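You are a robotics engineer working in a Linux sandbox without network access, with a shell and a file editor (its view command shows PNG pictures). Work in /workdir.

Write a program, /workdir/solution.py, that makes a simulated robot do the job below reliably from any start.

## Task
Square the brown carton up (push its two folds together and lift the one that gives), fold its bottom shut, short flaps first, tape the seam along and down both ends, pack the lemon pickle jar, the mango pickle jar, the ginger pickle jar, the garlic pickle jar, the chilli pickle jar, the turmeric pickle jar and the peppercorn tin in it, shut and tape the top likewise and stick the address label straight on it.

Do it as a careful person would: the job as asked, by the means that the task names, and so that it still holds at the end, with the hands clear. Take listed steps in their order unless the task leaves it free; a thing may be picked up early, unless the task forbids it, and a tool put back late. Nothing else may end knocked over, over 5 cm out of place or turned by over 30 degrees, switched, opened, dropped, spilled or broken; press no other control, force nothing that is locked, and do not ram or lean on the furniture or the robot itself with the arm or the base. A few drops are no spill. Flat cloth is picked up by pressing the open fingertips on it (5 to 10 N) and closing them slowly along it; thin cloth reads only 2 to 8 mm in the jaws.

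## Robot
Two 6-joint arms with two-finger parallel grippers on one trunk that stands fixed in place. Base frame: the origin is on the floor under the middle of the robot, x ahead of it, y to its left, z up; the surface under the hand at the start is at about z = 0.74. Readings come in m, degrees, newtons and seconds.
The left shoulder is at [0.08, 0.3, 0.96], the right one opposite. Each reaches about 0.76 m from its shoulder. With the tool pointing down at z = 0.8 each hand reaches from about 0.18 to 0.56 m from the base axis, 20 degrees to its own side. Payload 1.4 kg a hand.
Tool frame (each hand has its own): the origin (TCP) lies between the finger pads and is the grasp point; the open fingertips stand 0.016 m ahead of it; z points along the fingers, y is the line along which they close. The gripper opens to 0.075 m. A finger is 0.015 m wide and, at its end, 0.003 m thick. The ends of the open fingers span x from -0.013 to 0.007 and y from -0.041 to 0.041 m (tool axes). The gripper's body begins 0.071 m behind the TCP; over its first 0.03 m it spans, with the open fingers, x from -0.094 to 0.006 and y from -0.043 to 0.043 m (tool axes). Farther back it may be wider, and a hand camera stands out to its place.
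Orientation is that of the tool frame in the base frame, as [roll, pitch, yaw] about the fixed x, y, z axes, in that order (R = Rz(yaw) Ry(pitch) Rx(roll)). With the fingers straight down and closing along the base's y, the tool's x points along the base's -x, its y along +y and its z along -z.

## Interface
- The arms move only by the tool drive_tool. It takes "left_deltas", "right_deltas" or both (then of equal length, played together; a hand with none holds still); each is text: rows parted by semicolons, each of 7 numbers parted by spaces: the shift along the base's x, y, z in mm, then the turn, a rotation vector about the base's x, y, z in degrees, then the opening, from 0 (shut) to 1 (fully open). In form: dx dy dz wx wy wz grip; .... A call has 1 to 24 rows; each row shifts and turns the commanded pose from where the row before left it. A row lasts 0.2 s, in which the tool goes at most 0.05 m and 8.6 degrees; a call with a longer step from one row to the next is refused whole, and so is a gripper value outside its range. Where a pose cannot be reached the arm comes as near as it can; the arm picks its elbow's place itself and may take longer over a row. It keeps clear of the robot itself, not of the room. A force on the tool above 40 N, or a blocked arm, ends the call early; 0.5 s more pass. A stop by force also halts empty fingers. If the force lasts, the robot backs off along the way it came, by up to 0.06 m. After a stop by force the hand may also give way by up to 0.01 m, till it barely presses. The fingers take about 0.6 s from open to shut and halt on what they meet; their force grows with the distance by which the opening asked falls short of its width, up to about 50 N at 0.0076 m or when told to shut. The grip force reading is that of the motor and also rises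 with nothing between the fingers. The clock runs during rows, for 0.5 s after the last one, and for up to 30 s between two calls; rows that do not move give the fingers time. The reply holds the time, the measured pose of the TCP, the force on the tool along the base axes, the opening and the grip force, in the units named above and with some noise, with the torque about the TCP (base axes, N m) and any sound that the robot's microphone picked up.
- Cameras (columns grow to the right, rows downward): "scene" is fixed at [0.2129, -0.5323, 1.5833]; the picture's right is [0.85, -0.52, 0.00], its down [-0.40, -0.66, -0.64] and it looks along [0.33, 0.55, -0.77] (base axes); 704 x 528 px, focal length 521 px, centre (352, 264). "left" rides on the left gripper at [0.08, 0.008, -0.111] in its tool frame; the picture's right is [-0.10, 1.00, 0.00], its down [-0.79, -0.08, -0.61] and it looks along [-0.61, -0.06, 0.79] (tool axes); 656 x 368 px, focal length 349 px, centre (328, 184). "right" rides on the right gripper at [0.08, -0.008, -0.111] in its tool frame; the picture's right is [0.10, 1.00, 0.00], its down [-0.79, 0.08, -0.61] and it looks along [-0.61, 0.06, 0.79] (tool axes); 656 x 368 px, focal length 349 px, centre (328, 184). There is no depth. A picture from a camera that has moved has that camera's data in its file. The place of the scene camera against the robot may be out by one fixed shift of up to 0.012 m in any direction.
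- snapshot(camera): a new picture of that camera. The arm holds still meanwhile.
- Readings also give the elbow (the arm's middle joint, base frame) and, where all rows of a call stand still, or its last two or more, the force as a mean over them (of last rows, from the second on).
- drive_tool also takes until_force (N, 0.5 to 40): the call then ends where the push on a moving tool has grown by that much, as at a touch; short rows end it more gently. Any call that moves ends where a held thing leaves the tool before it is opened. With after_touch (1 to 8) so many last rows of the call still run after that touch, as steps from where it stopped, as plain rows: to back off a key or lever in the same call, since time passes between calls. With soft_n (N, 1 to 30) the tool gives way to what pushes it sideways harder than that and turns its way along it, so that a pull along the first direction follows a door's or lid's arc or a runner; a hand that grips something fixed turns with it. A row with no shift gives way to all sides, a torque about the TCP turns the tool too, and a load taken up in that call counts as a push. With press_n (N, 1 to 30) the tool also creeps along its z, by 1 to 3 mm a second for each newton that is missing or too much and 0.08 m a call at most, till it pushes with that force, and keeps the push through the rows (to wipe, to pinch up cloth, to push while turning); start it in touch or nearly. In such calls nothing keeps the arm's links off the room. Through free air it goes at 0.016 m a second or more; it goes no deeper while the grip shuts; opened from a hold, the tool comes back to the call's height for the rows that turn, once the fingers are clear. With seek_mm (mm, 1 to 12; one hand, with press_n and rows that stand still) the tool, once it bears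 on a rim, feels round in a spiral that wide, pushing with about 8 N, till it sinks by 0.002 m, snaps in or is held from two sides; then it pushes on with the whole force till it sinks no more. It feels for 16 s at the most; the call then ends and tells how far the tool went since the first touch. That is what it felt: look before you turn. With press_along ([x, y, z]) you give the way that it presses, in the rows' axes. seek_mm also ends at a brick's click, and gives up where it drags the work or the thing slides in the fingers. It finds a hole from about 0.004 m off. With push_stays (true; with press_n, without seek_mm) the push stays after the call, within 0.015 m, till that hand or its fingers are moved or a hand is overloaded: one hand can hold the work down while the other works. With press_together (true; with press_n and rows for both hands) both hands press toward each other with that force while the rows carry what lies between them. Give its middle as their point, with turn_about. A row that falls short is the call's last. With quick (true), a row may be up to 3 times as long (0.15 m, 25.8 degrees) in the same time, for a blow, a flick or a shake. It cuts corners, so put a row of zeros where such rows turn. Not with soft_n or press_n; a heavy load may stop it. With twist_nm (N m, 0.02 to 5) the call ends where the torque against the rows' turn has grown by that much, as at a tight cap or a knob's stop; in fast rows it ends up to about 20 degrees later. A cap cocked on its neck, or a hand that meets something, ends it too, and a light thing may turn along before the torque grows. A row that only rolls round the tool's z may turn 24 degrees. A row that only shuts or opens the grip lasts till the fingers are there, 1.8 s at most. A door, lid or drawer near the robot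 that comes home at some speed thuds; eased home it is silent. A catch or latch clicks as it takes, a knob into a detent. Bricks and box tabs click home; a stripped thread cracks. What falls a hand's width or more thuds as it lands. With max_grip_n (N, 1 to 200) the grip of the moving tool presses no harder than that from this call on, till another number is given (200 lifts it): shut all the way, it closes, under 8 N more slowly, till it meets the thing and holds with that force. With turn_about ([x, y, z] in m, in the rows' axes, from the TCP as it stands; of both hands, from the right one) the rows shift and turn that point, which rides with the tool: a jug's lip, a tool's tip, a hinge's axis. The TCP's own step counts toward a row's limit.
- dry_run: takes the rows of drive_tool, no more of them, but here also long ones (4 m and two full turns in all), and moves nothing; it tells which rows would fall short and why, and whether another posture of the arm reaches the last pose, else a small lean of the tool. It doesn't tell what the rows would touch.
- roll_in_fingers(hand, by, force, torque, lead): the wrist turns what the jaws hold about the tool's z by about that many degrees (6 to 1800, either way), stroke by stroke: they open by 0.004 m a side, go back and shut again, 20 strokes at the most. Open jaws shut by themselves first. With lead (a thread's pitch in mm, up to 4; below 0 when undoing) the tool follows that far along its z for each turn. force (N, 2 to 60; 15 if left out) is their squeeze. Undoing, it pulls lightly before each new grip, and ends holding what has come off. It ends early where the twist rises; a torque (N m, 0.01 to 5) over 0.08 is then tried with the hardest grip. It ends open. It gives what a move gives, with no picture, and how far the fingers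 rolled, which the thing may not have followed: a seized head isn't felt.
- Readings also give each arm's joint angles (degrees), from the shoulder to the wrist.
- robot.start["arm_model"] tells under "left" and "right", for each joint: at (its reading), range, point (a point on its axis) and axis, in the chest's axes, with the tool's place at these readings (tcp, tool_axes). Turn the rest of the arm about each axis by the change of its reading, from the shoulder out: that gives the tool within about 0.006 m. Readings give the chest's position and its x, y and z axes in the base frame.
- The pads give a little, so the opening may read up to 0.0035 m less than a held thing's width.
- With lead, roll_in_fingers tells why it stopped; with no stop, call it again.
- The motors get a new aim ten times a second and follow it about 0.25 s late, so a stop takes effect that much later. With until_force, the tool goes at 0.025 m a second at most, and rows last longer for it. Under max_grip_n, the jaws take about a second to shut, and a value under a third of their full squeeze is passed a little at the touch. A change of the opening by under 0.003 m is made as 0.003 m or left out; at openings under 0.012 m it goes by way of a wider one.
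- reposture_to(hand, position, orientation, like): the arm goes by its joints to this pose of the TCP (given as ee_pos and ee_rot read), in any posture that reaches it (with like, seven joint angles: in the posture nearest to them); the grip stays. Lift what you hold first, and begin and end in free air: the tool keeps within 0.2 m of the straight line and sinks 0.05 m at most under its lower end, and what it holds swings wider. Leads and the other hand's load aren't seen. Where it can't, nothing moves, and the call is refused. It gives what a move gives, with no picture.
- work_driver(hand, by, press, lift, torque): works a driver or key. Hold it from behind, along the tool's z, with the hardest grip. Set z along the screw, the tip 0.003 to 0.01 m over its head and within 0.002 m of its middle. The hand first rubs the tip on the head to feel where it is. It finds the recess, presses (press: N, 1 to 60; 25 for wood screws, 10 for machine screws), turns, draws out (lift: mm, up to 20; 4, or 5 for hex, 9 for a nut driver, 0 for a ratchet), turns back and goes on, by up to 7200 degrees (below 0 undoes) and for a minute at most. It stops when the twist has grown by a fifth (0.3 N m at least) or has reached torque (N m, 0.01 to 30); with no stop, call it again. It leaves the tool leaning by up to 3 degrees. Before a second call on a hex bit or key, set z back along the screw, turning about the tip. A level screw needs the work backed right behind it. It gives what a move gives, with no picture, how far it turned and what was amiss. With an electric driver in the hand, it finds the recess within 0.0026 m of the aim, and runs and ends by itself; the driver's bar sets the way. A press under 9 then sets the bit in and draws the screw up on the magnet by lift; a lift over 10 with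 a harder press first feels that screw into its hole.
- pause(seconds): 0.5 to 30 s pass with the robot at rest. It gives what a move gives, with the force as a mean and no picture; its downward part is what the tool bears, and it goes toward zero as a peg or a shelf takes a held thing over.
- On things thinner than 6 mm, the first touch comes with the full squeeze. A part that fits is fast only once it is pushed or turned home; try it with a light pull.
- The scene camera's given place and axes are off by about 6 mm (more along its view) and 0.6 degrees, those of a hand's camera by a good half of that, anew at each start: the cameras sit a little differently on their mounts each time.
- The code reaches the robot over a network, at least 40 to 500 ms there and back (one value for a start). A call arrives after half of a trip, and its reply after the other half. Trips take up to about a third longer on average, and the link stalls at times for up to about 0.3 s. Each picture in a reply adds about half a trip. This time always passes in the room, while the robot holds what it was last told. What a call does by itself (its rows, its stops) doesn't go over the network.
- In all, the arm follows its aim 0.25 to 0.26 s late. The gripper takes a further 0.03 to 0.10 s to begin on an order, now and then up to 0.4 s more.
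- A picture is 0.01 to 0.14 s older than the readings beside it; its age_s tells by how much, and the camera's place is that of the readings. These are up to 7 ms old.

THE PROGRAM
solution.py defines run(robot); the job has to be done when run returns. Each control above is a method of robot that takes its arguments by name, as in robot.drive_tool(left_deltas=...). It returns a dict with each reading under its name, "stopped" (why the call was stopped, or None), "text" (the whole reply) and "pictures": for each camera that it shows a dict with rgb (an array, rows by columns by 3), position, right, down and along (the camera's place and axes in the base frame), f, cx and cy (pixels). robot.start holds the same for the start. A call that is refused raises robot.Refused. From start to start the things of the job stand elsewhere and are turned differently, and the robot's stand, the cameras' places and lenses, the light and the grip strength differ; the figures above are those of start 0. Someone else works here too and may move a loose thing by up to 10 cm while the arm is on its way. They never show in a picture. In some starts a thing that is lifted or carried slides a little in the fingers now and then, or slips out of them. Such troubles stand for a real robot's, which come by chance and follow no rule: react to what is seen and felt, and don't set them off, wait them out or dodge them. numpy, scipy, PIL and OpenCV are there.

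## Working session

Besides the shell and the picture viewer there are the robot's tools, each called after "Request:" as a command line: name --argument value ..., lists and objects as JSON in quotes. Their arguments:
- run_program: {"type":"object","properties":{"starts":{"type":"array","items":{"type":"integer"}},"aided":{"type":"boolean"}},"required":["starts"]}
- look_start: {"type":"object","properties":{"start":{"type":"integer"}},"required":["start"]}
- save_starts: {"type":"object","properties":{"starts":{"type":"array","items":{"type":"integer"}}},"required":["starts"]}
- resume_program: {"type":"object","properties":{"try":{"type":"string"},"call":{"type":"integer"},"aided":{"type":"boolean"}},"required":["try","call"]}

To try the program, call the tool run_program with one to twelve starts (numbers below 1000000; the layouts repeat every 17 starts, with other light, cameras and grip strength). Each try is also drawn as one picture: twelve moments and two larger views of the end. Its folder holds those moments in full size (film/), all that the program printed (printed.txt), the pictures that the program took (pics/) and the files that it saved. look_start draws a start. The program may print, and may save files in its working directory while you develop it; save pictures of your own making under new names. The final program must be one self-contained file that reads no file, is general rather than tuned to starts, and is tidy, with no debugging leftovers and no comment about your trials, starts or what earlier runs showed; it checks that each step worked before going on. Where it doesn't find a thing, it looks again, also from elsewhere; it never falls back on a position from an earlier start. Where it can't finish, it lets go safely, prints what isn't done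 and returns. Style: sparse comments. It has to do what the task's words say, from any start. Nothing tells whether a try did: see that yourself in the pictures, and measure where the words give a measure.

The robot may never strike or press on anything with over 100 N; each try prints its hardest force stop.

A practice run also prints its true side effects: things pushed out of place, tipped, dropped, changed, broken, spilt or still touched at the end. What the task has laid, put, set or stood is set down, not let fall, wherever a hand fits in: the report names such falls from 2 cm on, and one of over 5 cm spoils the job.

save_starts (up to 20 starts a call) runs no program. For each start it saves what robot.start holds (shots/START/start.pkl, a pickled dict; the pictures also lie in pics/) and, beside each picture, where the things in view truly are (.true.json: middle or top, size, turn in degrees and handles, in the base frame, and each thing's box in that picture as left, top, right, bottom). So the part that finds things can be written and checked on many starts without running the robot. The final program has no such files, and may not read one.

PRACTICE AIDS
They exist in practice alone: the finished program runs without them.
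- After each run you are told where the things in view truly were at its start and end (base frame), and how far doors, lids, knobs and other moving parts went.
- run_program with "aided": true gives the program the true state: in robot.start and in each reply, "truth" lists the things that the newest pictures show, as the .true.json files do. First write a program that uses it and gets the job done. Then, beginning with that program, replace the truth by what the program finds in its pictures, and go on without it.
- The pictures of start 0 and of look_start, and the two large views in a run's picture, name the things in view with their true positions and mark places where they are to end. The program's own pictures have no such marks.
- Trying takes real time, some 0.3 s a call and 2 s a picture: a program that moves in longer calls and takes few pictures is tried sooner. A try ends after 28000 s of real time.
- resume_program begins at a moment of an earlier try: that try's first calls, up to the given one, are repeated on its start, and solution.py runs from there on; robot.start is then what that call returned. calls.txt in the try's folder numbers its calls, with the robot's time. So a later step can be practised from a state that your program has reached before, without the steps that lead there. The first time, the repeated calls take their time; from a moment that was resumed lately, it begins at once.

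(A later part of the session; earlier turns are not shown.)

```bash
cd /workdir; cat dev/motion.py dev/shape.py
```

```text
from kin import *
from shape import *
import collections
import re
import itertools


class Trouble(Exception):
    pass


Row = collections.namedtuple('Row', 'aim sent lead grip')


def deltas(rows):
    steps = [(*(b.sent.p - a.sent.p) * 1000, *np.degrees(rlog(b.sent.r @ a.sent.r.T)), b.grip) for a, b in zip(rows, rows[1:])]
    return ';'.join(' '.join('%.4f' % value for value in step) for step in steps)


class Rig:
    """Both arms: readings, the commanded poses and motion along paths."""

    def __init__(self, robot):
        self.robot = robot
        self.reading, self.q, self.joints, self.width = {}, {}, {}, {}
        self.read(robot.start)
        self.aim, self.sent = dict(self.reading), dict(self.reading)
        self.grip = {h: min(1.0, self.width[h] / 0.0745) for h in (L, R)}
        self.lead = {h: np.zeros(6) for h in (L, R)}
        self.held, self.astray, self.heard = {}, set(), ''

    def read(self, reply):
        for h in (L, R) if 'clock' in reply else ():
            self.reading[h] = Pose(reply[h + '_ee_pos'], Rotation.from_euler('xyz', reply[h + '_ee_rot'], degrees=True).as_matrix())
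            self.q[h] = joints_from_reading(h, reply[h + '_joint angles'])
            self.joints[h] = np.clip(self.joints.get(h, self.q[h]), self.q[h] - BACKLASH, self.q[h] + BACKLASH)
            self.width[h] = reply[h + '_width']
        self.pose = {h: self.reading[h] @ fk(h, self.q[h], AS_READ).inv() @ fk(h, self.joints[h]) for h in (L, R)}

    def call(self, name, **args):
        reply = getattr(self.robot, name)(**args)
        self.read(reply)
        self.heard += str(reply.get('heard', ''))
        return reply

    def recalibrate(self, errors):
        ERROR.update(errors)
        self.aim = {h: fk(h, ik(h, self.sent[h], AS_READ)[0] - self.lead[h]) for h in (L, R)}
        self.read({})

    def tip(self, hand):
        return self.pose[hand] @ TIP

    def rows(self, hand, path):
        """For each (pose, grip) of a path the command, which leads each joint by its friction."""
        rows = [Row(self.aim[hand], self.sent[hand], self.lead[hand], self.grip[hand])]
        before = ik(hand, self.aim[hand])[0]
        for pose, grip in path:
            q, margin = ik(hand, pose)
            if margin < -5:
                raise Trouble('the %s hand cannot reach %s' % (hand, np.round(pose.p, 2)))
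            q = np.clip(q, Q_LOW, Q_HIGH)
            lead = np.clip(rows[-1].lead + 1.5 * (q - before), -friction(q), friction(q))
            last, to, before = rows[-1].sent, fk(hand, q + lead, AS_READ), q
            rows.append(Row(pose, last.toward(to, 1 / max(1, np.linalg.norm(to.p - last.p) / 0.0495, angle_between(to.r, last.r) / 8.5)), lead, grip))
        return rows

    def play(self, paths, rest=0, **options):
        """Plays lists of (pose, grip), one entry a row."""
        n, done = max(len(path) for path in paths.values()) + rest, 0
        while done < n:
            rows = {h: self.rows(h, [path[min(i, len(path) - 1)] for i in range(done, min(done + 24, n))]) for h, path in paths.items()}
            reply = self.call('drive_tool', **options, **{h + '_deltas': deltas(rows[h]) for h in rows})
            short = re.findall(r'(left|right) hand out of reach.*?row (\d+):.*?short by ([\d.]+) m and ([\d.]+) deg', reply['text'])
            count = int(short[0][1]) if short else min(24, n - done)
            for h in rows:
                end = Row(self.pose[h], self.reading[h], np.zeros(6), rows[h][1].grip) if reply['stopped'] else rows[h][count]
                self.aim[h], self.sent[h], self.lead[h], self.grip[h] = end
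            for h, _, metres, degrees in short:
                self.aim[h], self.sent[h] = self.pose[h], self.reading[h]
                self.astray.add(h)
            if reply['stopped'] or any(float(metres) > 0.02 or float(degrees) > 12 for _, _, metres, degrees in short):
                raise Trouble(reply['stopped'] or 'a hand falls short of its aim')
            done += count

    def place(self, hand, pose):
        """Goes to a pose given outright, which also brings the commanded pose back in step."""
        q = ik(hand, pose)[0]
        to = fk(hand, q, AS_READ)
        self.call('reposture_to', hand=hand, position=to.p.tolist(), like=[float(v) for v in reading_from_joints(hand, q)],
                  orientation=Rotation.from_matrix(to.r).as_euler('xyz', degrees=True).tolist())
        self.aim[hand], self.sent[hand], self.lead[hand] = pose, to, np.zeros(6)
        self.astray.discard(hand)

    def go(self, targets, speed=0.2, turn=38.0, grip=None, rest=0):
        """Straight moves through each hand's list of poses, in step with one another."""
        targets = {h: [eased(h, p, 4) for p in ([t] if isinstance(t, Pose) else t)] for h, t in targets.items()}
        paths, at = {h: [] for h in targets}, self.aim
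        for k in range(max(len(t) for t in targets.values())):
            to = {h: t[min(k, len(t) - 1)] for h, t in targets.items()}
            seconds = max(max(np.linalg.norm(to[h].p - at[h].p) / speed, angle_between(to[h].r, at[h].r) / turn) for h in to)
            n = max(1, math.ceil(seconds / 0.2 - 1e-6))
            for h in to:
                paths[h] += [(at[h].toward(to[h], (i + 1) / n), (grip or {}).get(h, self.grip[h])) for i in range(n)]
            at = to
        self.play(paths, rest)

    def swing(self, targets, grip=None, rest=0, speed=0.22):
        """Moves through each hand's list of poses with the joints turning evenly."""
        paths = {}
        for h, poses in targets.items():
            q, paths[h] = ik(h, self.aim[h])[0], []
            for pose in [poses] if isinstance(poses, Pose) else poses:
                to = ik(h, eased(h, pose, 4))[0]
                fine = [fk(h, q + (to - q) * t) for t in np.linspace(0, 1, 13)]
                seconds = 12 * max(max(np.linalg.norm(a.p - b.p) / speed, angle_between(a.r, b.r) / 40.0) for a, b in zip(fine, fine[1:]))
                n = max(1, math.ceil(seconds / 0.2), math.ceil(np.abs(to - q).max() / 12))
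                paths[h] += [(fk(h, q + (to - q) * (i + 1) / n), (grip or {}).get(h, self.grip[h])) for i in range(n)]
                q = to
        self.play(paths, rest)

    def body(self, hand, pose=None):
        pose = pose or self.aim[hand]
        return np.vstack([moved(pose, self.held.get(hand, NO_BALLS)), all_balls(hand, pose, 0.075 * self.grip[hand])])

    def travel(self, targets, grip=None, rest=0):
        """Takes the hands to these poses by clear ways, together where they cannot meet."""
        targets = {h: eased(h, goal, 4) for h, goal in targets.items()}
        for h in self.astray & set(targets):
            self.place(h, eased(h, self.aim[h], 4))
        while targets:
            paths, swept = {}, {h: self.body(h) for h in (L, R)}
            for h, goal in targets.items():
                opening = 0.075 * max(self.grip[h], (grip or {}).get(h, 0))
                path = route(h, self.aim[h], goal, self.obstacles(), swept[OTHER[h]], opening, self.held.get(h, NO_BALLS))
                if path:
                    paths[h], qs = path, [ik(h, pose)[0] for pose in [self.aim[h]] + path]
                    swept[h] = np.vstack([self.body(h, fk(h, a + (b - a) * t))[-26:] for a, b in zip(qs, qs[1:]) for t in np.linspace(0, 1, 4)])
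            if not paths:
                raise Trouble('there is no clear way for the %s hand' % ' or the '.join(targets))
            self.swing(paths, grip, rest)
            targets = {h: goal for h, goal in targets.items() if h not in paths}

    def jaws(self, hand, grip, force=200):
        self.play({hand: [(self.aim[hand], grip)]}, max_grip_n=force)

    def settle(self, hand, pose, tries=2, speed=0.1):
        """Goes to the pose and makes up for what the soft joints leave; returns the offset that this took."""
        bias = np.zeros(3)
        for k in range(tries + 1):
            self.go({hand: pose.shifted(bias)}, speed=speed)
            miss = pose.p - self.pose[hand].p
            if k == tries or np.linalg.norm(miss) < 0.002:
                return bias
            bias = bias + 0.85 * miss
from kin import *
import functools
import heapq
import itertools

TRUNK = (Pose((0.045, 0, 0.86)), vec(0.115, 0.48, 0.03))
TOP = (Pose((0.5, 0, TABLE - 0.5)), vec(0.34, 1.0, 0.5))
NO_BALLS = np.zeros((0, 4))


@functools.lru_cache(None)
def tool_balls(opening):
    """Balls (x, y, z, radius) that cover the gripper and its camera, in the tool's frame."""
    balls = []
    for side in (-1, 1):
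        for back, reach, rib in ((0.002, 0.008, 0.003), (0.015, 0.014, 0.005), (0.03, 0.023, 0.008), (0.045, 0.035, 0.012),
                                 (0.06, 0.052, 0.016), (0.078, 0.08, 0.02)):
            r = rib / 2 + 0.001
            balls += [(x, side * (opening + rib) / 2, 0.016 - back, r) for x in np.linspace(0.007 - r, r - reach, 2 + int(reach / 0.02))]
    balls += [(x, y, -0.086, 0.016) for x in (-0.009, -0.044, -0.079) for y in (-0.03, 0, 0.03)]
    balls += [(-0.044, 0, z, 0.036) for z in (-0.11, -0.14, -0.166)]
    return np.array(balls + [(0.02, 0, -0.11, 0.008), (0.045, 0, -0.11, 0.008), (0.08, 0, -0.111, 0.02)])


def moved(pose, balls):
    return np.column_stack([pose @ balls[:, :3], balls[:, 3]])


def hand_balls(pose, opening):
    return moved(pose, tool_balls(round(opening, 3)))


def link_balls(points, axes):
    _, shoulder, elbow, pitch, wrist, _ = points
    knee = elbow + 0.06 * np.cross(rot(axes[2], FORE_TILT) @ unit(pitch - elbow), axes[2])
    balls = [(*(shoulder + (elbow - shoulder) * t), 0.045) for t in (0.3, 0.55, 0.8, 1.0)]
    balls += [(*(knee + (pitch - knee) * t), 0.04) for t in (0.15, 0.45, 0.75)]
    return np.array(balls + [(*pitch, 0.045), (*(pitch + wrist) / 2, 0.045), (*wrist, 0.045), (*(wrist + 0.06 * axes[4]), 0.04)])


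def arm_balls(hand, pose):
    return link_balls(*chain(hand, ik(hand, pose)[0])[1:])


def all_balls(hand, pose, opening=0.0):
    return np.vstack([hand_balls(pose, opening), arm_balls(hand, pose)])


def gap(a, b):
    return (np.linalg.norm(a[:, None, :3] - b[None, :, :3], axis=2) - a[:, None, 3] - b[None, :, 3]).min()


def clearance(points, radii, blocks):
    """The least distance of balls from blocks, each a frame and its half sizes."""
    origins, axes, halves = (np.array(part) for part in zip(*((f.p, f.r, half) for f, half in blocks)))
    d = np.abs(np.einsum('...nbi,bij->...nbj', points[..., None, :] - origins, axes)) - halves
    return (np.linalg.norm(np.maximum(d, 0), axis=-1) + np.minimum(d.max(-1), 0) - radii[:, None]).min((-1, -2))


def beyond(point, normal):
    """The half space on the far side of an upright plane, as a block."""
    return Pose(point + normal, np.column_stack([normal, np.cross(Z, normal), Z])), vec(1, 2, 2)


def board(front, left=0.24):
    """The instruction board at the back of the table, as a block."""
    return Pose((front + 0.25, (left - 0.24) / 2, 0.9), rot(Y, 8)), vec(0.23, (left + 0.24) / 2, 0.18)


def eased(hand, pose, margin=8.0, about=TIP):
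    """The pose, turned about a point of the tool as little as keeps the joints off their limits and the camera off the trunk."""
    def lack(turned):
        q, least = ik(hand, turned)
        lens = np.maximum(np.abs(turned @ vec(0.08, 0, -0.111) - TRUNK[0].p) - TRUNK[1], 0)
        return np.maximum(margin - np.r_[q - Q_LOW, Q_HIGH - q, least, 600 * (np.linalg.norm(lens) - 0.036)], 0)

    def misfit(v):
        return np.r_[np.degrees(v), 8 * lack(pose.turned(rexp(v), pose @ about))]

    if not lack(pose).any():
        return pose
    return pose.turned(rexp(least_squares(misfit, np.zeros(3), x_scale=0.1, max_nfev=40).x), pose @ about)


def route(hand, start, goal, blocks, other, opening, held=NO_BALLS, spare=0.025):
    """Poses to swing through from start to goal, clear of the blocks and the other arm; None if there is no way."""
    carried = np.vstack([tool_balls(round(opening, 3)), held])
    weight = vec(1, 1, 0.7, 0.4, 0.35, 0.25)

    def room(q):
        pose, points, axes = chain(hand, q)
        arm = link_balls(points, axes)
        balls = np.vstack([moved(pose, carried), arm[4:]])
        free = min(clearance(balls[:, :3], balls[:, 3], blocks + [TRUNK, TOP]), gap(np.vstack([balls, arm[:4]]), other) - 0.025)
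        return min(free, gap(balls[:len(carried)], arm[:3]))

    ends = [ik(hand, pose)[0] for pose in (start, goal)]
    near = [min(room(q), spare) - 0.002 for q in ends]
    if gap(moved(goal, carried), other) < 0:
        return None

    def fits(q):
        return room(q) > min([spare] + [least + 0.0008 * np.linalg.norm((q - end) * weight) for least, end in zip(near, ends)])

    def clear(a, b):
        ts = np.linspace(0, 1, 3 + int(np.linalg.norm((b - a) * weight) / 2.2))[1:-1]
        return all(fits(a + (b - a) * t) for t in ts[np.argsort(np.arange(len(ts)) * 0.618 % 1)])

    if clear(*ends):
        return [goal]
    nodes, random = list(ends), np.random.default_rng(0)
    for pose, q in zip((start, goal), ends):
        away = [d * way for d in (0.04, 0.09, 0.15) for way in (Z, -pose.r[:, 2], unit(Z - pose.r[:, 2] + 1e-6))]
        nodes += [ik(hand, pose.shifted(v))[0] for v in away] + [q - vec(0, d, 0, 0, 0, 0) for d in (12, 24, 36)]
    known = {}
    for batch in range(4):
        for _ in range(40 * batch):
            t = random.choice([0, random.random(), 1])
            nodes.append(ends[0] + (ends[1] - ends[0]) * t + random.normal((0, -18, 0, 0, 0, 0), 15) * random.random() * 1.6)
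        nodes = ends + [q for q in nodes[2:] if min((q - Q_LOW).min(), (Q_HIGH - q).min()) > 5 and fits(q)]
        length = np.linalg.norm((np.array(nodes)[:, None] - np.array(nodes)) * weight, axis=2) + 6
        queue, done = [(0.0, 0.0, [0])], set()
        while queue:
            _, cost, path = heapq.heappop(queue)
            i = path[-1]
            if i in done:
                continue
            if i:
                key = (tuple(nodes[path[-2]]), tuple(nodes[i]))
                if key not in known:
                    known[key] = clear(nodes[path[-2]], nodes[i])
                if not known[key]:
                    continue
            if i == 1:
                return [fk(hand, nodes[k]) for k in path[1:-1]] + [goal]
            done.add(i)
            for k in np.r_[1, np.argsort(length[i])[1:14]]:
                if k not in done:
                    heapq.heappush(queue, (cost + length[i, k] + length[k, 1], cost + length[i, k], path + [k]))
    return None
```

```bash
cd /workdir; cat dev/kin.py dev/devtools.py
```

```text
import math
import numpy as np
import cv2
from scipy.spatial.transform import Rotation
from scipy.optimize import least_squares

L, R = 'left', 'right'
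SIDE = {L: 1.0, R: -1.0}
OTHER = {L: R, R: L}
X, Y, Z = np.eye(3)
TABLE = 0.74


def vec(*a):
    return np.array(a, float)


def unit(v):
    v = np.asarray(v, float)
    return v / np.linalg.norm(v)


def rot(axis, deg):
    return Rotation.from_rotvec(unit(axis) * math.radians(deg)).as_matrix()


def rexp(v):
    return Rotation.from_rotvec(v).as_matrix()


def rlog(m):
    return Rotation.from_matrix(m).as_rotvec()


def angle_between(a, b):
    return math.degrees(np.linalg.norm(rlog(a @ b.T)))


def wrap(deg, period=360.0):
    return (deg + period / 2) % period - period / 2


def heading(deg):
    return vec(math.cos(math.radians(deg)), math.sin(math.radians(deg)), 0)


def bearing(v):
    return math.degrees(math.atan2(v[1], v[0]))


def tool_axes(z, x):
    """Tool orientation with the fingers along z and the camera side toward x."""
    z = unit(z)
    x = unit(np.asarray(x, float) - z * np.dot(x, z))
    return np.column_stack([x, np.cross(z, x), z])


def down(yaw=0.0, lean=0.0):
    """Fingers down, the hand's back toward `yaw`, the fingertips leaning `lean` degrees that way."""
    return rot(Z, yaw) @ rot(Y, -lean) @ tool_axes(-Z, -X)


class Pose:
    def __init__(self, p=(0, 0, 0), r=None):
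        self.p = np.array(p, float)
        self.r = np.eye(3) if r is None else np.array(r, float)

    def __matmul__(self, o):
        if isinstance(o, Pose):
            return Pose(self.p + self.r @ o.p, self.r @ o.r)
        return np.asarray(o, float) @ self.r.T + self.p

    def inv(self):
        return Pose(-self.r.T @ self.p, self.r.T)

    def shifted(self, v):
        return Pose(self.p + v, self.r)

    def turned(self, m, about=None):
        c = self.p if about is None else np.asarray(about, float)
        return Pose(c + m @ (self.p - c), m @ self.r)

    def toward(self, o, t):
        return Pose(self.p + t * (o.p - self.p), rexp(t * rlog(o.r @ self.r.T)) @ self.r)

    def __repr__(self):
        return 'Pose(%s, z%s x%s)' % (np.round(self.p, 4), np.round(self.r[:, 2], 3), np.round(self.r[:, 0], 3))


# Joints: base yaw (to the left), shoulder, elbow, wrist pitch, wrist yaw (to the left), roll.
UPPER, FORE, FORE_TILT, WRIST = 0.264, math.hypot(0.245, 0.06), math.degrees(math.atan2(0.06, 0.245)), 0.074
WRIST_TO_TCP, TIP = vec(0.044, 0, 0.1663), vec(-0.003, 0, 0.016)
Q_LOW = vec(-148, -88, 2, -88, -88, -118)
Q_HIGH = vec(148, 118, 175, 88, 88, 118)
BACKLASH = vec(0.155, 0.06, 0.03, 0.03, 0.07, 0.06)

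# How far each arm's joints (degrees) and foot (m) lie from where they are read, and whether it sags; the survey finds it.
AS_READ = np.zeros(10)
ERROR = {L: AS_READ, R: AS_READ}


def joints_from_reading(hand, a):
    s = -SIDE[hand]
    return vec(s * a[0], a[1], a[3], a[4], -s * (a[5] - 90), s * a[6])


def reading_from_joints(hand, q):
    s = -SIDE[hand]
    return [s * q[0], q[1], 0.0, q[2], q[3], 90 - s * q[4], s * q[5]]


def _turn(i, deg):
    c, s = math.cos(math.radians(deg)), math.sin(math.radians(deg))
    if i == 0:
        return np.array([[1, 0, 0], [0, c, -s], [0, s, c]])
    if i == 1:
        return np.array([[c, 0, s], [0, 1, 0], [-s, 0, c]])
    return np.array([[c, -s, 0], [s, c, 0], [0, 0, 1]])


def foot(hand):
    return vec(0.06, 0.3 * SIDE[hand], 0.96)


def offsets(q, error):
    sag = vec(0, 0.4 * math.sin(math.radians(q[1])) - 0.25, 0, 0.75 * math.sin(math.radians(q[1] + q[2] + q[3])), 0, 0)
    return error[:6] + error[9] * sag


def chain(hand, q, error=None):
    """The tool's pose, and a point on and the direction of each joint's axis."""
    error = ERROR[hand] if error is None else error
    q, base = q + offsets(q, error), foot(hand) + error[6:9]
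    r1 = _turn(2, q[0])
    shoulder = base + 0.02 * r1[:, 0]
    r2 = r1 @ _turn(1, q[1])
    elbow = shoulder + UPPER * r2[:, 2]
    r3 = r2 @ _turn(1, q[2] - 90)
    pitch = elbow + r3 @ vec(0.245, 0, 0.06)
    r4 = r3 @ _turn(1, q[3])
    wrist = pitch + WRIST * r4[:, 0]
    r5 = r4 @ _turn(2, q[4])
    r6 = r5 @ _turn(0, q[5]) @ np.array([[0, 0, 1], [0, 1, 0], [-1, 0, 0]])
    points = np.array([base, shoulder, elbow, pitch, wrist, wrist])
    axes = np.array([Z, r1[:, 1], r1[:, 1], r1[:, 1], r4[:, 2], r5[:, 0]])
    return Pose(wrist + r6 @ WRIST_TO_TCP, r6), points, axes


def fk(hand, q, error=None):
    return chain(hand, q, error)[0]


def ik(hand, pose, error=None):
    """Joint angles for a pose and the margin to the nearest joint limit in degrees (negative: out of reach)."""
    error = ERROR[hand] if error is None else error
    w = pose.p - pose.r @ WRIST_TO_TCP - foot(hand) - error[6:9]
    q1 = bearing(w)
    m = _turn(2, -q1) @ pose.r
    zx, zy, zz = m[:, 2]
    q5 = math.degrees(math.asin(max(-1.0, min(1.0, zy))))
    dip = math.degrees(math.atan2(-zz, zx))
    a = math.hypot(w[0], w[1]) - 0.02 - WRIST * math.cos(math.radians(dip))
    b = w[2] + WRIST * math.sin(math.radians(dip))
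    d = math.hypot(a, b)
    c = (d * d - UPPER ** 2 - FORE ** 2) / (2 * UPPER * FORE)
    bend = math.acos(max(-1.0, min(1.0, c)))
    q2 = math.degrees(math.atan2(a, b) - math.atan2(FORE * math.sin(bend), UPPER + FORE * math.cos(bend)))
    q3 = math.degrees(bend) + FORE_TILT
    q4 = wrap(dip + 90 - q2 - q3)
    rest = (_turn(1, dip) @ _turn(2, q5)).T @ m
    q6 = math.degrees(math.atan2(rest[2, 1], rest[1, 1]))
    q = vec(q1, q2, q3, q4, q5, q6)
    q = q - offsets(q - error[:6], error)
    margin = min((q - Q_LOW).min(), (Q_HIGH - q).min(), (UPPER + FORE - 0.004 - d) * 500)
    return q, margin


def jacobian(hand, q, point=None):
    pose, points, axes = chain(hand, q)
    p = pose.p if point is None else point
    return np.vstack([np.cross(axes, p - points).T, axes.T])


def tip_pose(point, r, tip=TIP):
    """The tool's pose that puts the fingertips at a point."""
    return Pose(np.asarray(point, float) - r @ tip, r)


STIFFNESS = vec(80, 80, 80, 20, 10, 10)


def friction(q):
    """How many degrees each joint stays behind its command; the shoulder's grow with its load."""
    return vec(0.22, 0.5 + 0.65 * math.sin(math.radians(q[1])), 0.55, 0.3, 0.4, 0.35)


def loaded(hand, pose, force, point=None):
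    """The command that makes the soft arm push with a force while it stands at the pose."""
    q = ik(hand, pose)[0]
    torque = jacobian(hand, q, point)[:3].T @ np.asarray(force, float)
    return fk(hand, q + np.degrees(torque / STIFFNESS))


def camera_mount(hand):
    s = SIDE[hand]
    axes = np.column_stack([(-0.097 * s, 0.995, 0), (-0.788, -0.077 * s, -0.611), (-0.608, -0.06 * s, 0.792)])
    return Pose((0.0803, 0.008 * s, -0.110), Rotation.from_matrix(axes).as_matrix())


def viewing(hand, eye, target, below):
    """The tool's pose that puts its camera at `eye`, looking at `target`, the picture's down toward `below`."""
    along = unit(np.asarray(target, float) - eye)
    d = unit(np.asarray(below, float) - along * np.dot(below, along))
    return Pose(eye, np.column_stack([np.cross(d, along), d, along])) @ camera_mount(hand).inv()
import pickle, os, time, sys, traceback
import numpy as np
from job import *
import kin
np.set_printoptions(precision=3, suppress=True, linewidth=200)

class Spy:
    def __init__(self, robot, n=0):
        self._r = robot; self.last = None; self.n = n; self.start = robot.start; self.Refused = robot.Refused; self.truth = {}; self.when = {}
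        self.log = open('log.pkl', 'ab'); self.clock = robot.start.get('clock', 0); self.pic = 0
        self._t(robot.start)
    def _t(self, r):
        self.seen = {t['name']: t for t in r.get('truth', [])}
        self.truth.update(self.seen); self.when.update({n: self.n for n in self.seen}); self.clock = r.get('clock', self.clock)
    def __getattr__(self, name):
        def f(**a):
            r = getattr(self._r, name)(**a)
            self.n += 1
            self._t(r); self.last = r if "clock" in r else getattr(self, "last", None)
            rr = {k: v for k, v in r.items() if k != 'pictures'}
            pickle.dump((self.n, name, a, rr), self.log); self.log.flush()
            extra = {k: v for k, v in r.items() if 'reach' in k or k == 'heard' and v.replace('rip', '').strip(', ')}
            if extra: note('  [%d] %s' % (self.n, str(extra)[:200]))
            return r
        return f
    def fresh(self, back=3): return {n: t for n, t in self.truth.items() if self.when[n] > self.n - back}

def note(*a):
    with open('notes.txt', 'a') as f: print(*a, file=f)

_PIV = {'front bottom': (0, -0.078, -0.048), 'back bottom': (0, 0.078, -0.048), 'left bottom': (0.108, 0, -0.044), 'right bottom': (-0.108, 0, -0.044),
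        'front top': (0, -0.078, 0.048), 'back top': (0, 0.078, 0.048), 'left top': (0.108, 0, 0.044), 'right top': (-0.108, 0, 0.044)}

def true_box(seen):
    ab = [(p, seen['brown carton %s flap' % k]['pivot']) for k, p in _PIV.items() if 'brown carton %s flap' % k in seen]
    if len(ab) < 3: return None
    a, b = map(np.array, zip(*ab))
    r = Rotation.align_vectors(b - b.mean(0), a - a.mean(0))[0].as_matrix()
    return Pose(b.mean(0) - r @ a.mean(0), r)

def true_carton(seen, stance):
    """place and angles in the program's terms"""
    if stance == LYING:
        w = [t['now'] if 'back' not in n else 180 - t['now'] for n, t in seen.items() if 'wall' in n and 'now' in t][:1]; c = seen.get('brown carton')
        return np.r_[c['centre'][:2], c['yaw'] + 180, w] if c and w else None
    f = true_box(seen)
    if f is None: return None
    end = 'bottom' if stance == BOTTOM_UP else 'top'; rim = f @ vec(0, 0, -0.048 if end == 'bottom' else 0.048)
    u = f.r[:, 2] if stance == ON_END else f.r[:, 0] * np.sign(f.r[:, 0] @ heading(130))
    fr = Carton(stance, (*rim[:2], bearing(u))).frame; ang = []
    for out in ENDS + SIDES:
        c = [t['now'] for n, t in seen.items() if end + ' flap' in n and np.linalg.norm(fr @ (out * vec(.108, .078, 0)) - t['pivot']) < 0.04]
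        ang.append(c[0] if c else np.nan)
    return np.r_[rim[:2], bearing(u), ang]

def mm(v): return np.round(np.asarray(v) * 1000).astype(int).tolist()

TRACE, CAMS = [], ["scene"]

class Dev(Job):
    looks = True
    def shoot(self, name):
        view = super().shoot(name); view.n = self.robot.n; return view
    def state(self):
        return {k: v for k, v in self.__dict__.items() if k not in ('robot', 'undo')}
    def keep(self, tag):
        pickle.dump((self.robot.n, self.state(), dict(kin.ERROR)), open('state_%s.pkl' % tag, 'wb'))
    def play(self, paths, *a, **k):
        try: return super().play(paths, *a, **k)
        finally:
            F = self.robot.last; line = ['#%d' % self.robot.n] + ['%s tip%s miss%s F%s w%.0f' % (h[0], mm(self.tip(h)), mm(self.aim[h] @ TIP - self.tip(h)), mm(vec(*F[h + '_wrist_force']) / 1000), self.width[h] * 1e3) for h in paths]
            if TRACE and getattr(self, 'step', None) in TRACE:
                for c in CAMS: self.shoot(c)
                T = self.robot.fresh(len(CAMS)); t = true_carton(T, self.carton.stance); c = T.get('brown carton')
                if t is not None: line.append('| moved %s %.0f %s tilt %s' % (mm(t[:2] - self.carton.place[:2]), t[2] - self.carton.place[2], np.round(t[3:]), c and c['tilt']))
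            with open('moves.txt', 'a') as f: print(*line, file=f)
    def fit_carton(self, views, guesses):
        pickle.dump(([v.n for v in views], [v.pose for v in views], [np.packbits(v.usable > .5) for v in views], [(g.stance, g.place, g.angles) for g in guesses], self.casts, self.jars, self.gun, self.robot.fresh(len(views) + 6 * (len(views) > 6))), open('fits.pkl', 'ab'))
        self.nviews = len(views); return super().fit_carton(views, guesses)
    def report(self, what, *a):
        s = self.robot; T = s.fresh(); out = ''
        if what == 'carton':
            v, share, stance = a; t = true_carton(s.fresh(self.nviews + 6 * (self.nviews > 6)), stance)
            out = '%s %s %s share %.2f' % (stance, mm(v[:2]), np.round(v[2:]), share) + ('' if t is None else ' ERR %s %.1f true %s' % (mm(v[:2] - t[:2]), v[2] - t[2], np.round(t[3:])))
        elif what == 'gun':
            g = gun_by_reel(*a[0]); t = s.truth.get('red tape gun'); out = '%s %.0f share %.2f' % (mm(g.p[:2]), a[0][2], a[1]) + (' ERR %s %.1f' % (mm((g.p - t['handles'][0])[:2]), a[0][2] - t['yaw']) if t else '')
        elif what == 'label':
            t = s.truth.get('address label'); out = '%s %.0f share %.2f' % (mm(a[0][:2]), a[0][2], a[1]) + (' ERR %s %.1f' % (mm(a[0][:2] - t['centre'][:2]), a[0][2] - t['yaw'] - 90) if t else '')
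        elif what == 'lid':
            name, seen, top, lean = a; t = s.truth.get(name); out = '%s lean %d' % (name[:6], lean) + (' was %s now %s' % (mm((top - t['centre'])[:2]), None if seen is None else mm((seen - t['centre'])[:2])) if t else ' seen %s' % (seen is not None))
        elif what == 'roll': out = '%s %s' % (mm(a[:2]), mm(a[2]))
        else:
            out = ' '.join(str(np.round(x, 4) if isinstance(x, (float, np.ndarray)) else x) for x in a)
            if self.looks and what in ('arc', 'pressed', 'hold', 'gun up', 'view', 'label up', 'label down'):
                for c in {'gun up': (L, R), 'view': (L, 'scene'), 'label up': (R, 'scene'), 'label down': (R, 'scene')}.get(what, ('scene',)): self.shoot(c)
                T = s.fresh(); t = true_carton(T, self.carton.stance)
                if t is not None: out += ' moved %s %s' % (mm(t[:2] - self.carton.place[:2]), np.round(t[3:]))
                t = T.get('address label')
                if t and 'label' in what: out += ' label %s yaw %.0f tilt %s' % (mm(self.carton.frame.inv() @ vec(*t['centre'])), wrap(t['yaw'] - 90 - self.carton.place[2], 180), t['tilt'])
        note('#%d %s %s' % (s.n, what, out))

class Abort(BaseException): pass

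def play(robot, last=99, first=0, source=None, troubles=0):
    try: return _play(robot, last, first, source, troubles)
    except Abort: print('ABORTED')

def _play(robot, last, first, source, troubles):
    count = [0]
    if source:
        n, d, err = pickle.load(open('/workdir/runs/%s/state_%d.pkl' % (source, first), 'rb'))
        g = Dev.__new__(Dev); g.__dict__.update(d); g.robot = Spy(robot, n); kin.ERROR.update(err)
    else: g = Dev(Spy(robot))
    for k, (what, step) in list(enumerate(STEPS))[first:last + 1]:
        g.step = k; g.keep(k); note('== %d %s: call %d t %.0f' % (k, what, g.robot.n, g.robot.clock))
        def logged(job):
            try: step(job)
            except Exception as e:
                note('!! #%d %s %s' % (g.robot.n, str(e)[:200], [f.lineno for f in traceback.extract_tb(e.__traceback__) if 'job.py' in f.filename]))
                count[0] += 1
                if count[0] > troubles:
                    for c in (L, R, 'scene'): job.shoot(c)
                    raise Abort
                raise
        if not g.attempt(logged): print('GAVE UP at', what); return g
    g.keep(k + 1); note('== end: call %d t %.0f' % (g.robot.n, g.robot.clock)); print('done to', what)
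    return g

def revive(robot, source, state, n=0):
    _, d, err = pickle.load(open('/workdir/runs/%s/state_%s.pkl' % (source, state), 'rb'))
    g = Dev.__new__(Dev); g.__dict__.update(d); g.robot = Spy(robot, n); kin.ERROR.update(err); g.read(robot.start)
    for h in (L, R): g.place(h, g.pose[h]); g.grip[h] = min(1, g.width[h] / 0.0745)
    return g
```

```bash
cd /workdir; cat dev/box.py dev/eyes.py
```

```text
from kin import *
from kin import _turn
from shape import *
HALF_L, HALF_W, WALL, FLAP = 0.11, 0.08, 0.096, 0.08
ENDS, SIDES = (X, -X), (Y, -Y)
LYING, BOTTOM_UP, ON_END, UPRIGHT = 'lying', 'bottom up', 'on end', 'upright'
# Where the carton stands (x, y, heading of its seam) for both hands to reach its bottom, its inside and its top.
BOTTOM_WORK, TURNING, PACKING, TOP_WORK = (0.455, -0.045, 127), (0.46, -0.06, 146), (0.375, 0.05, 143), (0.457, -0.06, 141)
LABEL_Z = TABLE + 0.075


def hand_axes(toward, lean, spin=0.0):
    return down(toward, lean) @ rot(Z, spin)


def level(x, y, z, yaw):
    return Pose((x, y, z), _turn(2, yaw))


def flap_frame(box, out, angle):
    """A flap's frame: origin mid-hinge, x along the hinge, y toward its free edge, z out of its outer face."""
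    a = math.radians(angle)
    hinge = out * (HALF_L - 0.002) - 0.004 * Z if out[0] else out * (HALF_W - 0.002)
    up, normal = Z * math.cos(a) - out * math.sin(a), out * math.cos(a) + Z * math.sin(a)
    return box @ Pose(hinge, np.column_stack([(-out[1], out[0], 0), up, normal]))


def standing_quads(angles, depth):
    quads = []
    for out, angle in zip(ENDS + SIDES, angles):
        a = math.radians(angle)
        hinge = out * HALF_L - 0.004 * Z if out[0] else out * HALF_W
        half = (HALF_W if out[0] else HALF_L) * vec(-out[1], out[0], 0)
        edge = hinge + (FLAP + 0.001) * (Z * math.cos(a) - out * math.sin(a))
        low = hinge * vec(1, 1, 0) - depth * Z
        quads += [(low - half, low + half, hinge + half, hinge - half), (hinge - 0.97 * half, hinge + 0.97 * half, edge + 0.97 * half, edge - 0.97 * half)]
    return np.array(quads + [(*quads[0][:2], *quads[2][:2])])


def lying_quads(angle):
    a = math.radians(angle)
    rise = 2 * HALF_W * vec(-math.cos(a), 0, math.sin(a)) + 0.003 * Z
    ring = [vec(HALF_L, 0, 0.003), vec(-HALF_L, 0, 0.003), vec(-HALF_L, 0, 0.003) + rise, vec(HALF_L, 0, 0.003) + rise]
    wide = [(WALL / 2 + FLAP + extra) * Y for extra in (0.001, -0.003) * 2]
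    return np.array([(p - w, p + w, q + w, q - w) for p, q, w in zip(ring, ring[1:] + ring[:1], wide)])


class Carton:
    """How and where the carton stands, with the angles of its upper flaps or, while it lies, of its short walls.

    Its frame lies in the middle of the upper rim, or of the wall that it lies on, with x along the long walls."""

    def __init__(self, stance, place, angles=(0, 0, 0, 0)):
        self.stance, self.place, self.angles = stance, np.array(place, float), np.array(angles, float)
        depth = WALL + (FLAP + 0.001 if stance == BOTTOM_UP else 0.002)
        self.frame = level(place[0], place[1], TABLE + {LYING: 0, ON_END: HALF_L}.get(stance, depth), place[2])
        if stance == ON_END:
            self.frame = self.frame @ Pose(r=rot(Y, 90))
        self.quads = self.frame @ (lying_quads(*angles) if stance == LYING else standing_quads(angles, depth))

    def moved(self, place):
        return Carton(self.stance, place, self.angles)

    def folded(self, *angles):
        return Carton(self.stance, self.place, angles)

    def near(self, place, within, turned):
        return np.linalg.norm(self.place[:2] - place[:2]) < within and abs(self.place[2] - place[2]) < turned

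    def blocks(self):
        sides = [(q.mean(0), q[1] - q[0], q[3] - q[0]) for q in self.quads]
        return [(Pose(middle, tool_axes(np.cross(a, b), a)), vec(np.linalg.norm(a), np.linalg.norm(b), 0.005) / 2) for middle, a, b in sides]


def corners(xs, ys, zs):
    return np.array(list(itertools.product(xs, ys, zs)))


def feeder_solids(v):
    """The dark feeder and the label on it, whose middle and heading are given."""
    label = level(v[0], v[1], LABEL_Z, v[2])
    return [label @ corners((-0.027, 0.082), (-0.058, 0.058), (TABLE - LABEL_Z, -0.001)), label @ corners((-0.057, 0.057), (-0.038, 0.038), [0])]


def label_block(label):
    return label @ Pose((0.012, 0, -0.037)), vec(0.07, 0.058, 0.038)
from sight import *
from box import *
from gun import *
from jars import *

TIN = 'peppercorn tin'
GOODS = ['lemon pickle jar', 'mango pickle jar', 'ginger pickle jar', 'garlic pickle jar', 'chilli pickle jar', 'turmeric pickle jar', TIN]
TOPS = dict({name: TABLE + 0.07 for name in GOODS}, **{TIN: TABLE + 0.052, 'reel': TABLE + 0.056})
LID_R = 0.0226
# Hue, strength and purity of the coloured lids, as `lid_name` measures them.
LID_COLOURS = {GOODS[0]: (64, 0.2, 1.1), GOODS[1]: (133, -0.9, 0.7), GOODS[2]: (18, -1.1, 0.48), GOODS[4]: (1, 0.1, 1.15), GOODS[5]: (15.5, 0.25, 1.05)}
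# Tool positions and `hand_axes` from which the two cameras see the whole table with the wrists turned many ways.
SURVEY = {L: [((0.35, 0.15, 1.05), (15, 30, -60)), ((0.45, 0.2, 0.95), (-90, 45, 180)), ((0.35, 0.15, 1.1), (-60, 45, -75)),
              ((0.3, 0.1, 1.05), (15, 45, 165)), ((0.4, 0.35, 1.0), (60, 15, 105))],
          R: [((0.4, 0.0, 0.95), (105, 30, 150)), ((0.3, -0.15, 1.05), (15, 30, 75)), ((0.4, -0.35, 0.95), (45, 45, 150)),
              ((0.5, -0.3, 1.05), (-30, 30, -60)), ((0.5, -0.35, 1.0), (-60, 30, -165))]}
WATCH = {L: Pose((0.25, 0.3, 1.1), hand_axes(0, 45, 45)), R: Pose((0.4, -0.4, 1.1), hand_axes(30, 45, -45))}


def lid_name(radius, colour, grey):
    """Tells the goods apart by the lid's colour against the table's; a sheen leaves the hue of linear light as it is."""
    light = np.exp(2.2 * (colour - grey))
    chroma = light[:2] - light[1:]
    purity = np.linalg.norm(colour[:2] - colour[1:])
    if purity < 0.13:
        return GOODS[3] if (colour.mean() - grey + 0.05) / 0.2 + (radius - 0.0214) / 0.0015 > 0 else TIN
    features = vec(bearing(chroma), math.log(np.linalg.norm(chroma)), purity)
    miss = {name: np.linalg.norm((features - own) / (5, 0.6, 0.3)) for name, own in LID_COLOURS.items()}
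    name = min(miss, key=miss.get)
    return name if miss[name] < 3.6 else None


def lids(view, area=(0.15, 0.8, -0.2, 0.58), rise=0.0):
    """The lids in a picture, as (name, pixel)."""
    grey = view.table_colour()
    grey = 5.0 if grey is None else grey.mean()
    found = [(lid_name(radius, colour, grey), view.project(middle)) for _, middle, radius, colour in discs(view, TOPS[GOODS[0]] + rise, LID_R, area)]
    return [lid for lid in found if lid[0]]


def lid_near(view, name, top):
    """The middle of a lid that a close picture shows about where it is expected."""
    radius = 0.0205 if name == TIN else LID_R
    rims = [rim_of(view, top + d, radius) for d in [0 * X] + [0.009 * heading(a) for a in range(0, 360, 60)]]
    rims = [rim for rim in rims if rim[0] > 0.5 and 0.88 < rim[2] / radius < 1.12]
    return max(rims, key=lambda rim: rim[0])[1] if rims else None


def reels(view, area=(0.3, 0.7, -0.62, -0.15)):
    """The red middle of the tape gun's reel, where a picture shows it."""
    return [('reel', view.project(middle)) for _, middle, _, colour in discs(view, TOPS['reel'], REEL_R, area, 0.45)
            if colour[0] - colour[1] > 0.55 and colour[1] - colour[2] < 0.3]


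def arm_error(hand, v):
    """An arm's error from that of its joints and of its tool's place in the middle of its reach."""
    q = ik(hand, Pose((0.35, 0.2 * SIDE[hand], 0.9), down()), AS_READ)[0]
    return np.r_[v[:6], v[6:9] + fk(hand, q, AS_READ).p - fk(hand, q, np.r_[v[:6], 0, 0, 0, 0]).p, 1]


def calibrate(views):
    """Finds the errors of both arms and all cameras, the lids and the flat carton so that all pictures agree."""
    sightings = [(view, name, uv) for view in views for name, uv in lids(view) + reels(view)]
    names = sorted({name for _, name, _ in sightings})
    places = []
    for name in names:
        points = np.array([view.on_plane(uv, TOPS[name]) for view, other, uv in sightings if other == name])
        places += list(points[np.minimum(np.linalg.norm(points[:, None] - points, axis=2), 0.06).sum(1).argmin(), :2])
    arm = np.r_[0.45, 0.5, 0.7, 2, 1.5, 2.7, [0.003] * 3, [0.0015] * 3, [0.005] * 3]
    spread = np.r_[arm, arm, [0.012] * 3, [0.008] * 3, 0.3, 0.3, 100, [0.3] * len(places)]
    start = np.r_[np.zeros(36), 0.42, 0.02, 95, places]

    def apply(v):
        errors = {L: arm_error(L, v), R: arm_error(R, v[15:])}
        lenses = {L: v[9:15], R: v[24:30], 'scene': v[30:36]}
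        for view in views:
            view.correct(errors.get(view.name), lenses[view.name])
        return errors, lenses, {name: vec(*v[39 + 2 * k:41 + 2 * k], TOPS[name]) for k, name in enumerate(names)}

    def flat(v):
        return Carton(LYING, v, [2]).quads

    def misfit(scaled, matches, soft):
        v = start + scaled * spread
        spots = apply(v)[2]
        quads = flat(v[36:39])
        misses = np.concatenate([view.project(spots[name]) - uv for view, name, uv in sightings] + [0.45 * match(quads) for match in matches])
        return np.r_[misses / (1 + (misses / soft) ** 2) ** 0.4, scaled]

    scaled = np.zeros(len(start))
    for reach, soft in ((0, 30), (0, 5), (12, 3), (5, 2)):
        v = start + scaled * spread
        apply(v)
        if reach == 12:
            v[36:39] = cover(views, 'tan', flat, [v[36:39]], (0.03, 0.03, 10), (1, 1, 300), 4)[1]
        matches = [outline_match(view, flat(v[36:39]), reach) for view in views] if reach else []
        scaled = least_squares(misfit, (v - start) / spread, args=(matches, soft), method='lm', ftol=1e-3, max_nfev=600).x
    errors, lenses, spots = apply(start + scaled * spread)
    misses = [(name, np.linalg.norm(view.project(spots[name]) - uv)) for view, name, uv in sightings]
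    return errors, lenses, {name: spots[name] for name, miss in misses if miss < 4}, (start + scaled * spread)[36:39]


class Eyes(Rig):
    """What stands where on the table, as the three cameras show it."""

    def __init__(self, robot):
        super().__init__(robot)
        self.jars, self.packed, self.guesses = {}, [], []
        self.carton = self.gun = self.label = None
        self.fixtures = [(Pose((0.5, 0, TABLE)), vec(0.4, 1, 0.1)), board(0.6), beyond(0.47 * Y, Y)]

    def furniture(self):
        blocks = self.fixtures + (self.carton.blocks if self.carton else [])
        return blocks + ([gun_block(self.gun)] if self.gun else []) + ([label_block(self.label)] if self.label else [])

    def obstacles(self):
        return self.furniture() + [jar_block(top) for top in self.jars.values()]

    def shoot(self, name):
        view = View(name, self.call('snapshot', camera=name)['pictures'][name], self.q.get(name), self.joints.get(name))
        if name in self.q:
            view.hide_fingers(self.width[name])
        return view

    def hide_arms(self, view):
        for hand in {L, R} - {view.name}:
            view.hide(self.body(hand, self.pose[hand]))
        return view

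    def look(self, name):
        view = self.shoot(name)
        view.correct(ERROR.get(name), self.lenses[name])
        view.balance(self.casts[name])
        return self.hide_arms(view)

    def look_round(self, hand):
        """Views of a hand's half of the table from one place after another."""
        for point, axes in SURVEY[hand][::-1]:
            self.travel({OTHER[hand]: WATCH[OTHER[hand]], hand: Pose(vec(*point) + 0.03 * Z, hand_axes(*axes))})
            yield [self.look(hand), self.look('scene')]

    def survey(self):
        views = []
        for hand in (L, R):
            self.place(hand, self.pose[hand])
        for pair in zip(SURVEY[L][::-1], SURVEY[R]):
            self.travel({h: Pose(point, hand_axes(*axes)) for h, (point, axes) in zip((L, R), pair)}, grip={L: 0, R: 0}, rest=1)
            views += [self.hide_arms(self.shoot(h)) for h in (L, R)]
        views.append(self.hide_arms(self.shoot('scene')))
        self.casts = {}
        for name in (L, R, 'scene'):
            colours = [view.table_colour() for view in views if view.name == name]
            self.casts[name] = np.median([c for c in colours if c is not None] or [np.full(3, 5.0)], 0)
        for view in views:
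            view.balance(self.casts[view.name])
        errors, self.lenses, spots, place = calibrate(views)
        self.recalibrate(errors)
        self.jars = {name: spots[name] for name in GOODS if name in spots}
        self.carton = Carton(LYING, place, [2])
        if not self.fit_carton(views, [self.carton]):
            raise Trouble('the flat carton is not to be seen')
        self.find_gun(views)
        self.find_label(views)
        for name in GOODS:
            if name not in self.jars:
                self.find_jar(name)
        self.fence()

    def fence(self):
        """Bounds the board, the side wall and the things beyond the tape gun by what was seen before them."""
        tops = list(self.jars.values())
        front = max([0.62] + [x + 0.04 for x, y, _ in tops if y < 0.2])
        left = min([0.24] + [y - 0.07 for x, y, _ in tops if y >= 0.2 and x + 0.04 > front])
        self.fixtures = [board(front, left), beyond(max([0.49] + [y + 0.06 for _, y, _ in tops]) * Y, Y),
                         (Pose((0.5, self.gun.p[1] - 0.45, TABLE)), vec(0.4, 0.3, 0.16))]

    def note_lids(self, view, lost=None):
        """Returns the goods that a view shows on the table, and takes note of any that has been moved."""
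        seen, strays = {}, {}
        for name, uv in lids(view)[::-1]:
            same = [other for other, top in self.jars.items() if np.linalg.norm(view.on_plane(uv, top[2]) - top) < 0.018]
            if same:
                seen[same[0]] = view.on_plane(uv, TOPS[same[0]])
            elif name not in self.packed:
                strays[name] = view.on_plane(uv, TOPS[name])
        for name, top in strays.items():
            if name not in seen and (name == lost or np.linalg.norm(top - self.jars.get(name, top)) < 0.125):
                self.jars[name] = seen[name] = top
        return seen

    def find_jar(self, name):
        for views in self.look_round(L):
            if any(name in self.note_lids(view, name) for view in views):
                return
        raise Trouble('the %s is not to be seen' % name)

    def find_gun(self, views, guess=None):
        for views in itertools.chain([views], self.look_round(R)):
            starts = [(*view.on_plane(uv, TOPS['reel'])[:2], yaw) for view in views for _, uv in reels(view) for yaw in range(-180, 180, 15)]
            starts += [(*(guess @ REEL)[:2], bearing(guess.r[:, 0]))] if guess else []
            if starts:
                _, v, share = cover(views, 'crimson', lambda v: gun_solids(gun_by_reel(*v)), starts, (0.008, 0.008, 4), (0.05, 0.05, 30), 1 + len(views) // 4)
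                self.report('gun', v, share)
                if share > 0.7:
                    self.gun = gun_by_reel(*v)
                    return
        raise Trouble('the tape gun is not to be seen')

    def find_label(self, views):
        starts = list(itertools.product(np.arange(0.58, 0.88, 0.025), np.arange(-0.52, -0.16, 0.025), (-25, 0, 25)))
        for views in itertools.chain([views], self.look_round(R)):
            views = [view for view in views if view.name != L]
            v = cover(views, 'dark', feeder_solids, starts, (0.02, 0.02, 15), (1, 1, 300), 6, holes=1)[1]
            _, v, share = cover(views, 'dark', feeder_solids, [v], (0.005, 0.005, 4), (1, 1, 300), holes=1)
            self.report('label', v, share)
            if share > 0.67:
                self.label = level(v[0], v[1], LABEL_Z, v[2])
                return
        raise Trouble('the address label is not to be seen')

    def fit_carton(self, views, guesses):
        """Takes over whichever guess at the carton can be brought to agree with the views best."""
        for view in views:
            view.hide([(*(top - Z * low), 0.028) for top in self.jars.values() for low in (0.012, 0.045)])
            view.hide(moved(self.gun, GUN_BALLS) if self.gun else [])
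        fits = []
        for guess in guesses:
            def model(v):
                return Carton(guess.stance, v[:3], v[3:]).quads

            v, flaps = np.r_[guess.place, guess.angles], len(guess.angles)
            v = cover(views, 'tan', model, [v], [0.02, 0.02, 10] + [0] * flaps, [0.02, 0.02, 15] + [1] * flaps, 4)[1]
            fits.append((*cover(views, 'tan', model, [v], [0.006, 0.006, 3] + [24] * flaps, [0.02, 0.02, 15] + [12] * flaps), guess.stance))
        _, v, share, stance = max(fits, key=lambda fit: fit[0])
        self.report('carton', v, share, stance)
        if share > 0.85:
            self.carton = Carton(stance, v[:3], v[3:])
            self.guesses = [self.carton]
        return share > 0.85

    def watch(self, *guesses):
        """Steps back and sees how the carton stands now; the guesses say what the last move may have made of it."""
        self.guesses += guesses
        self.travel(WATCH, grip={L: 0, R: 0}, rest=1)
        views = [self.look(name) for name in (L, R, 'scene')]
        if self.fit_carton(views, self.guesses):
            return views
        for more in self.look_round(R):
            if self.fit_carton(views + more, [guess.moved(guess.place + 0.06 * heading(a)) for guess in self.guesses for a in (0, 90, 180, 270)]):
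                return views
        raise Trouble('the carton does not stand as it should')

    def report(self, *what):
        pass
```

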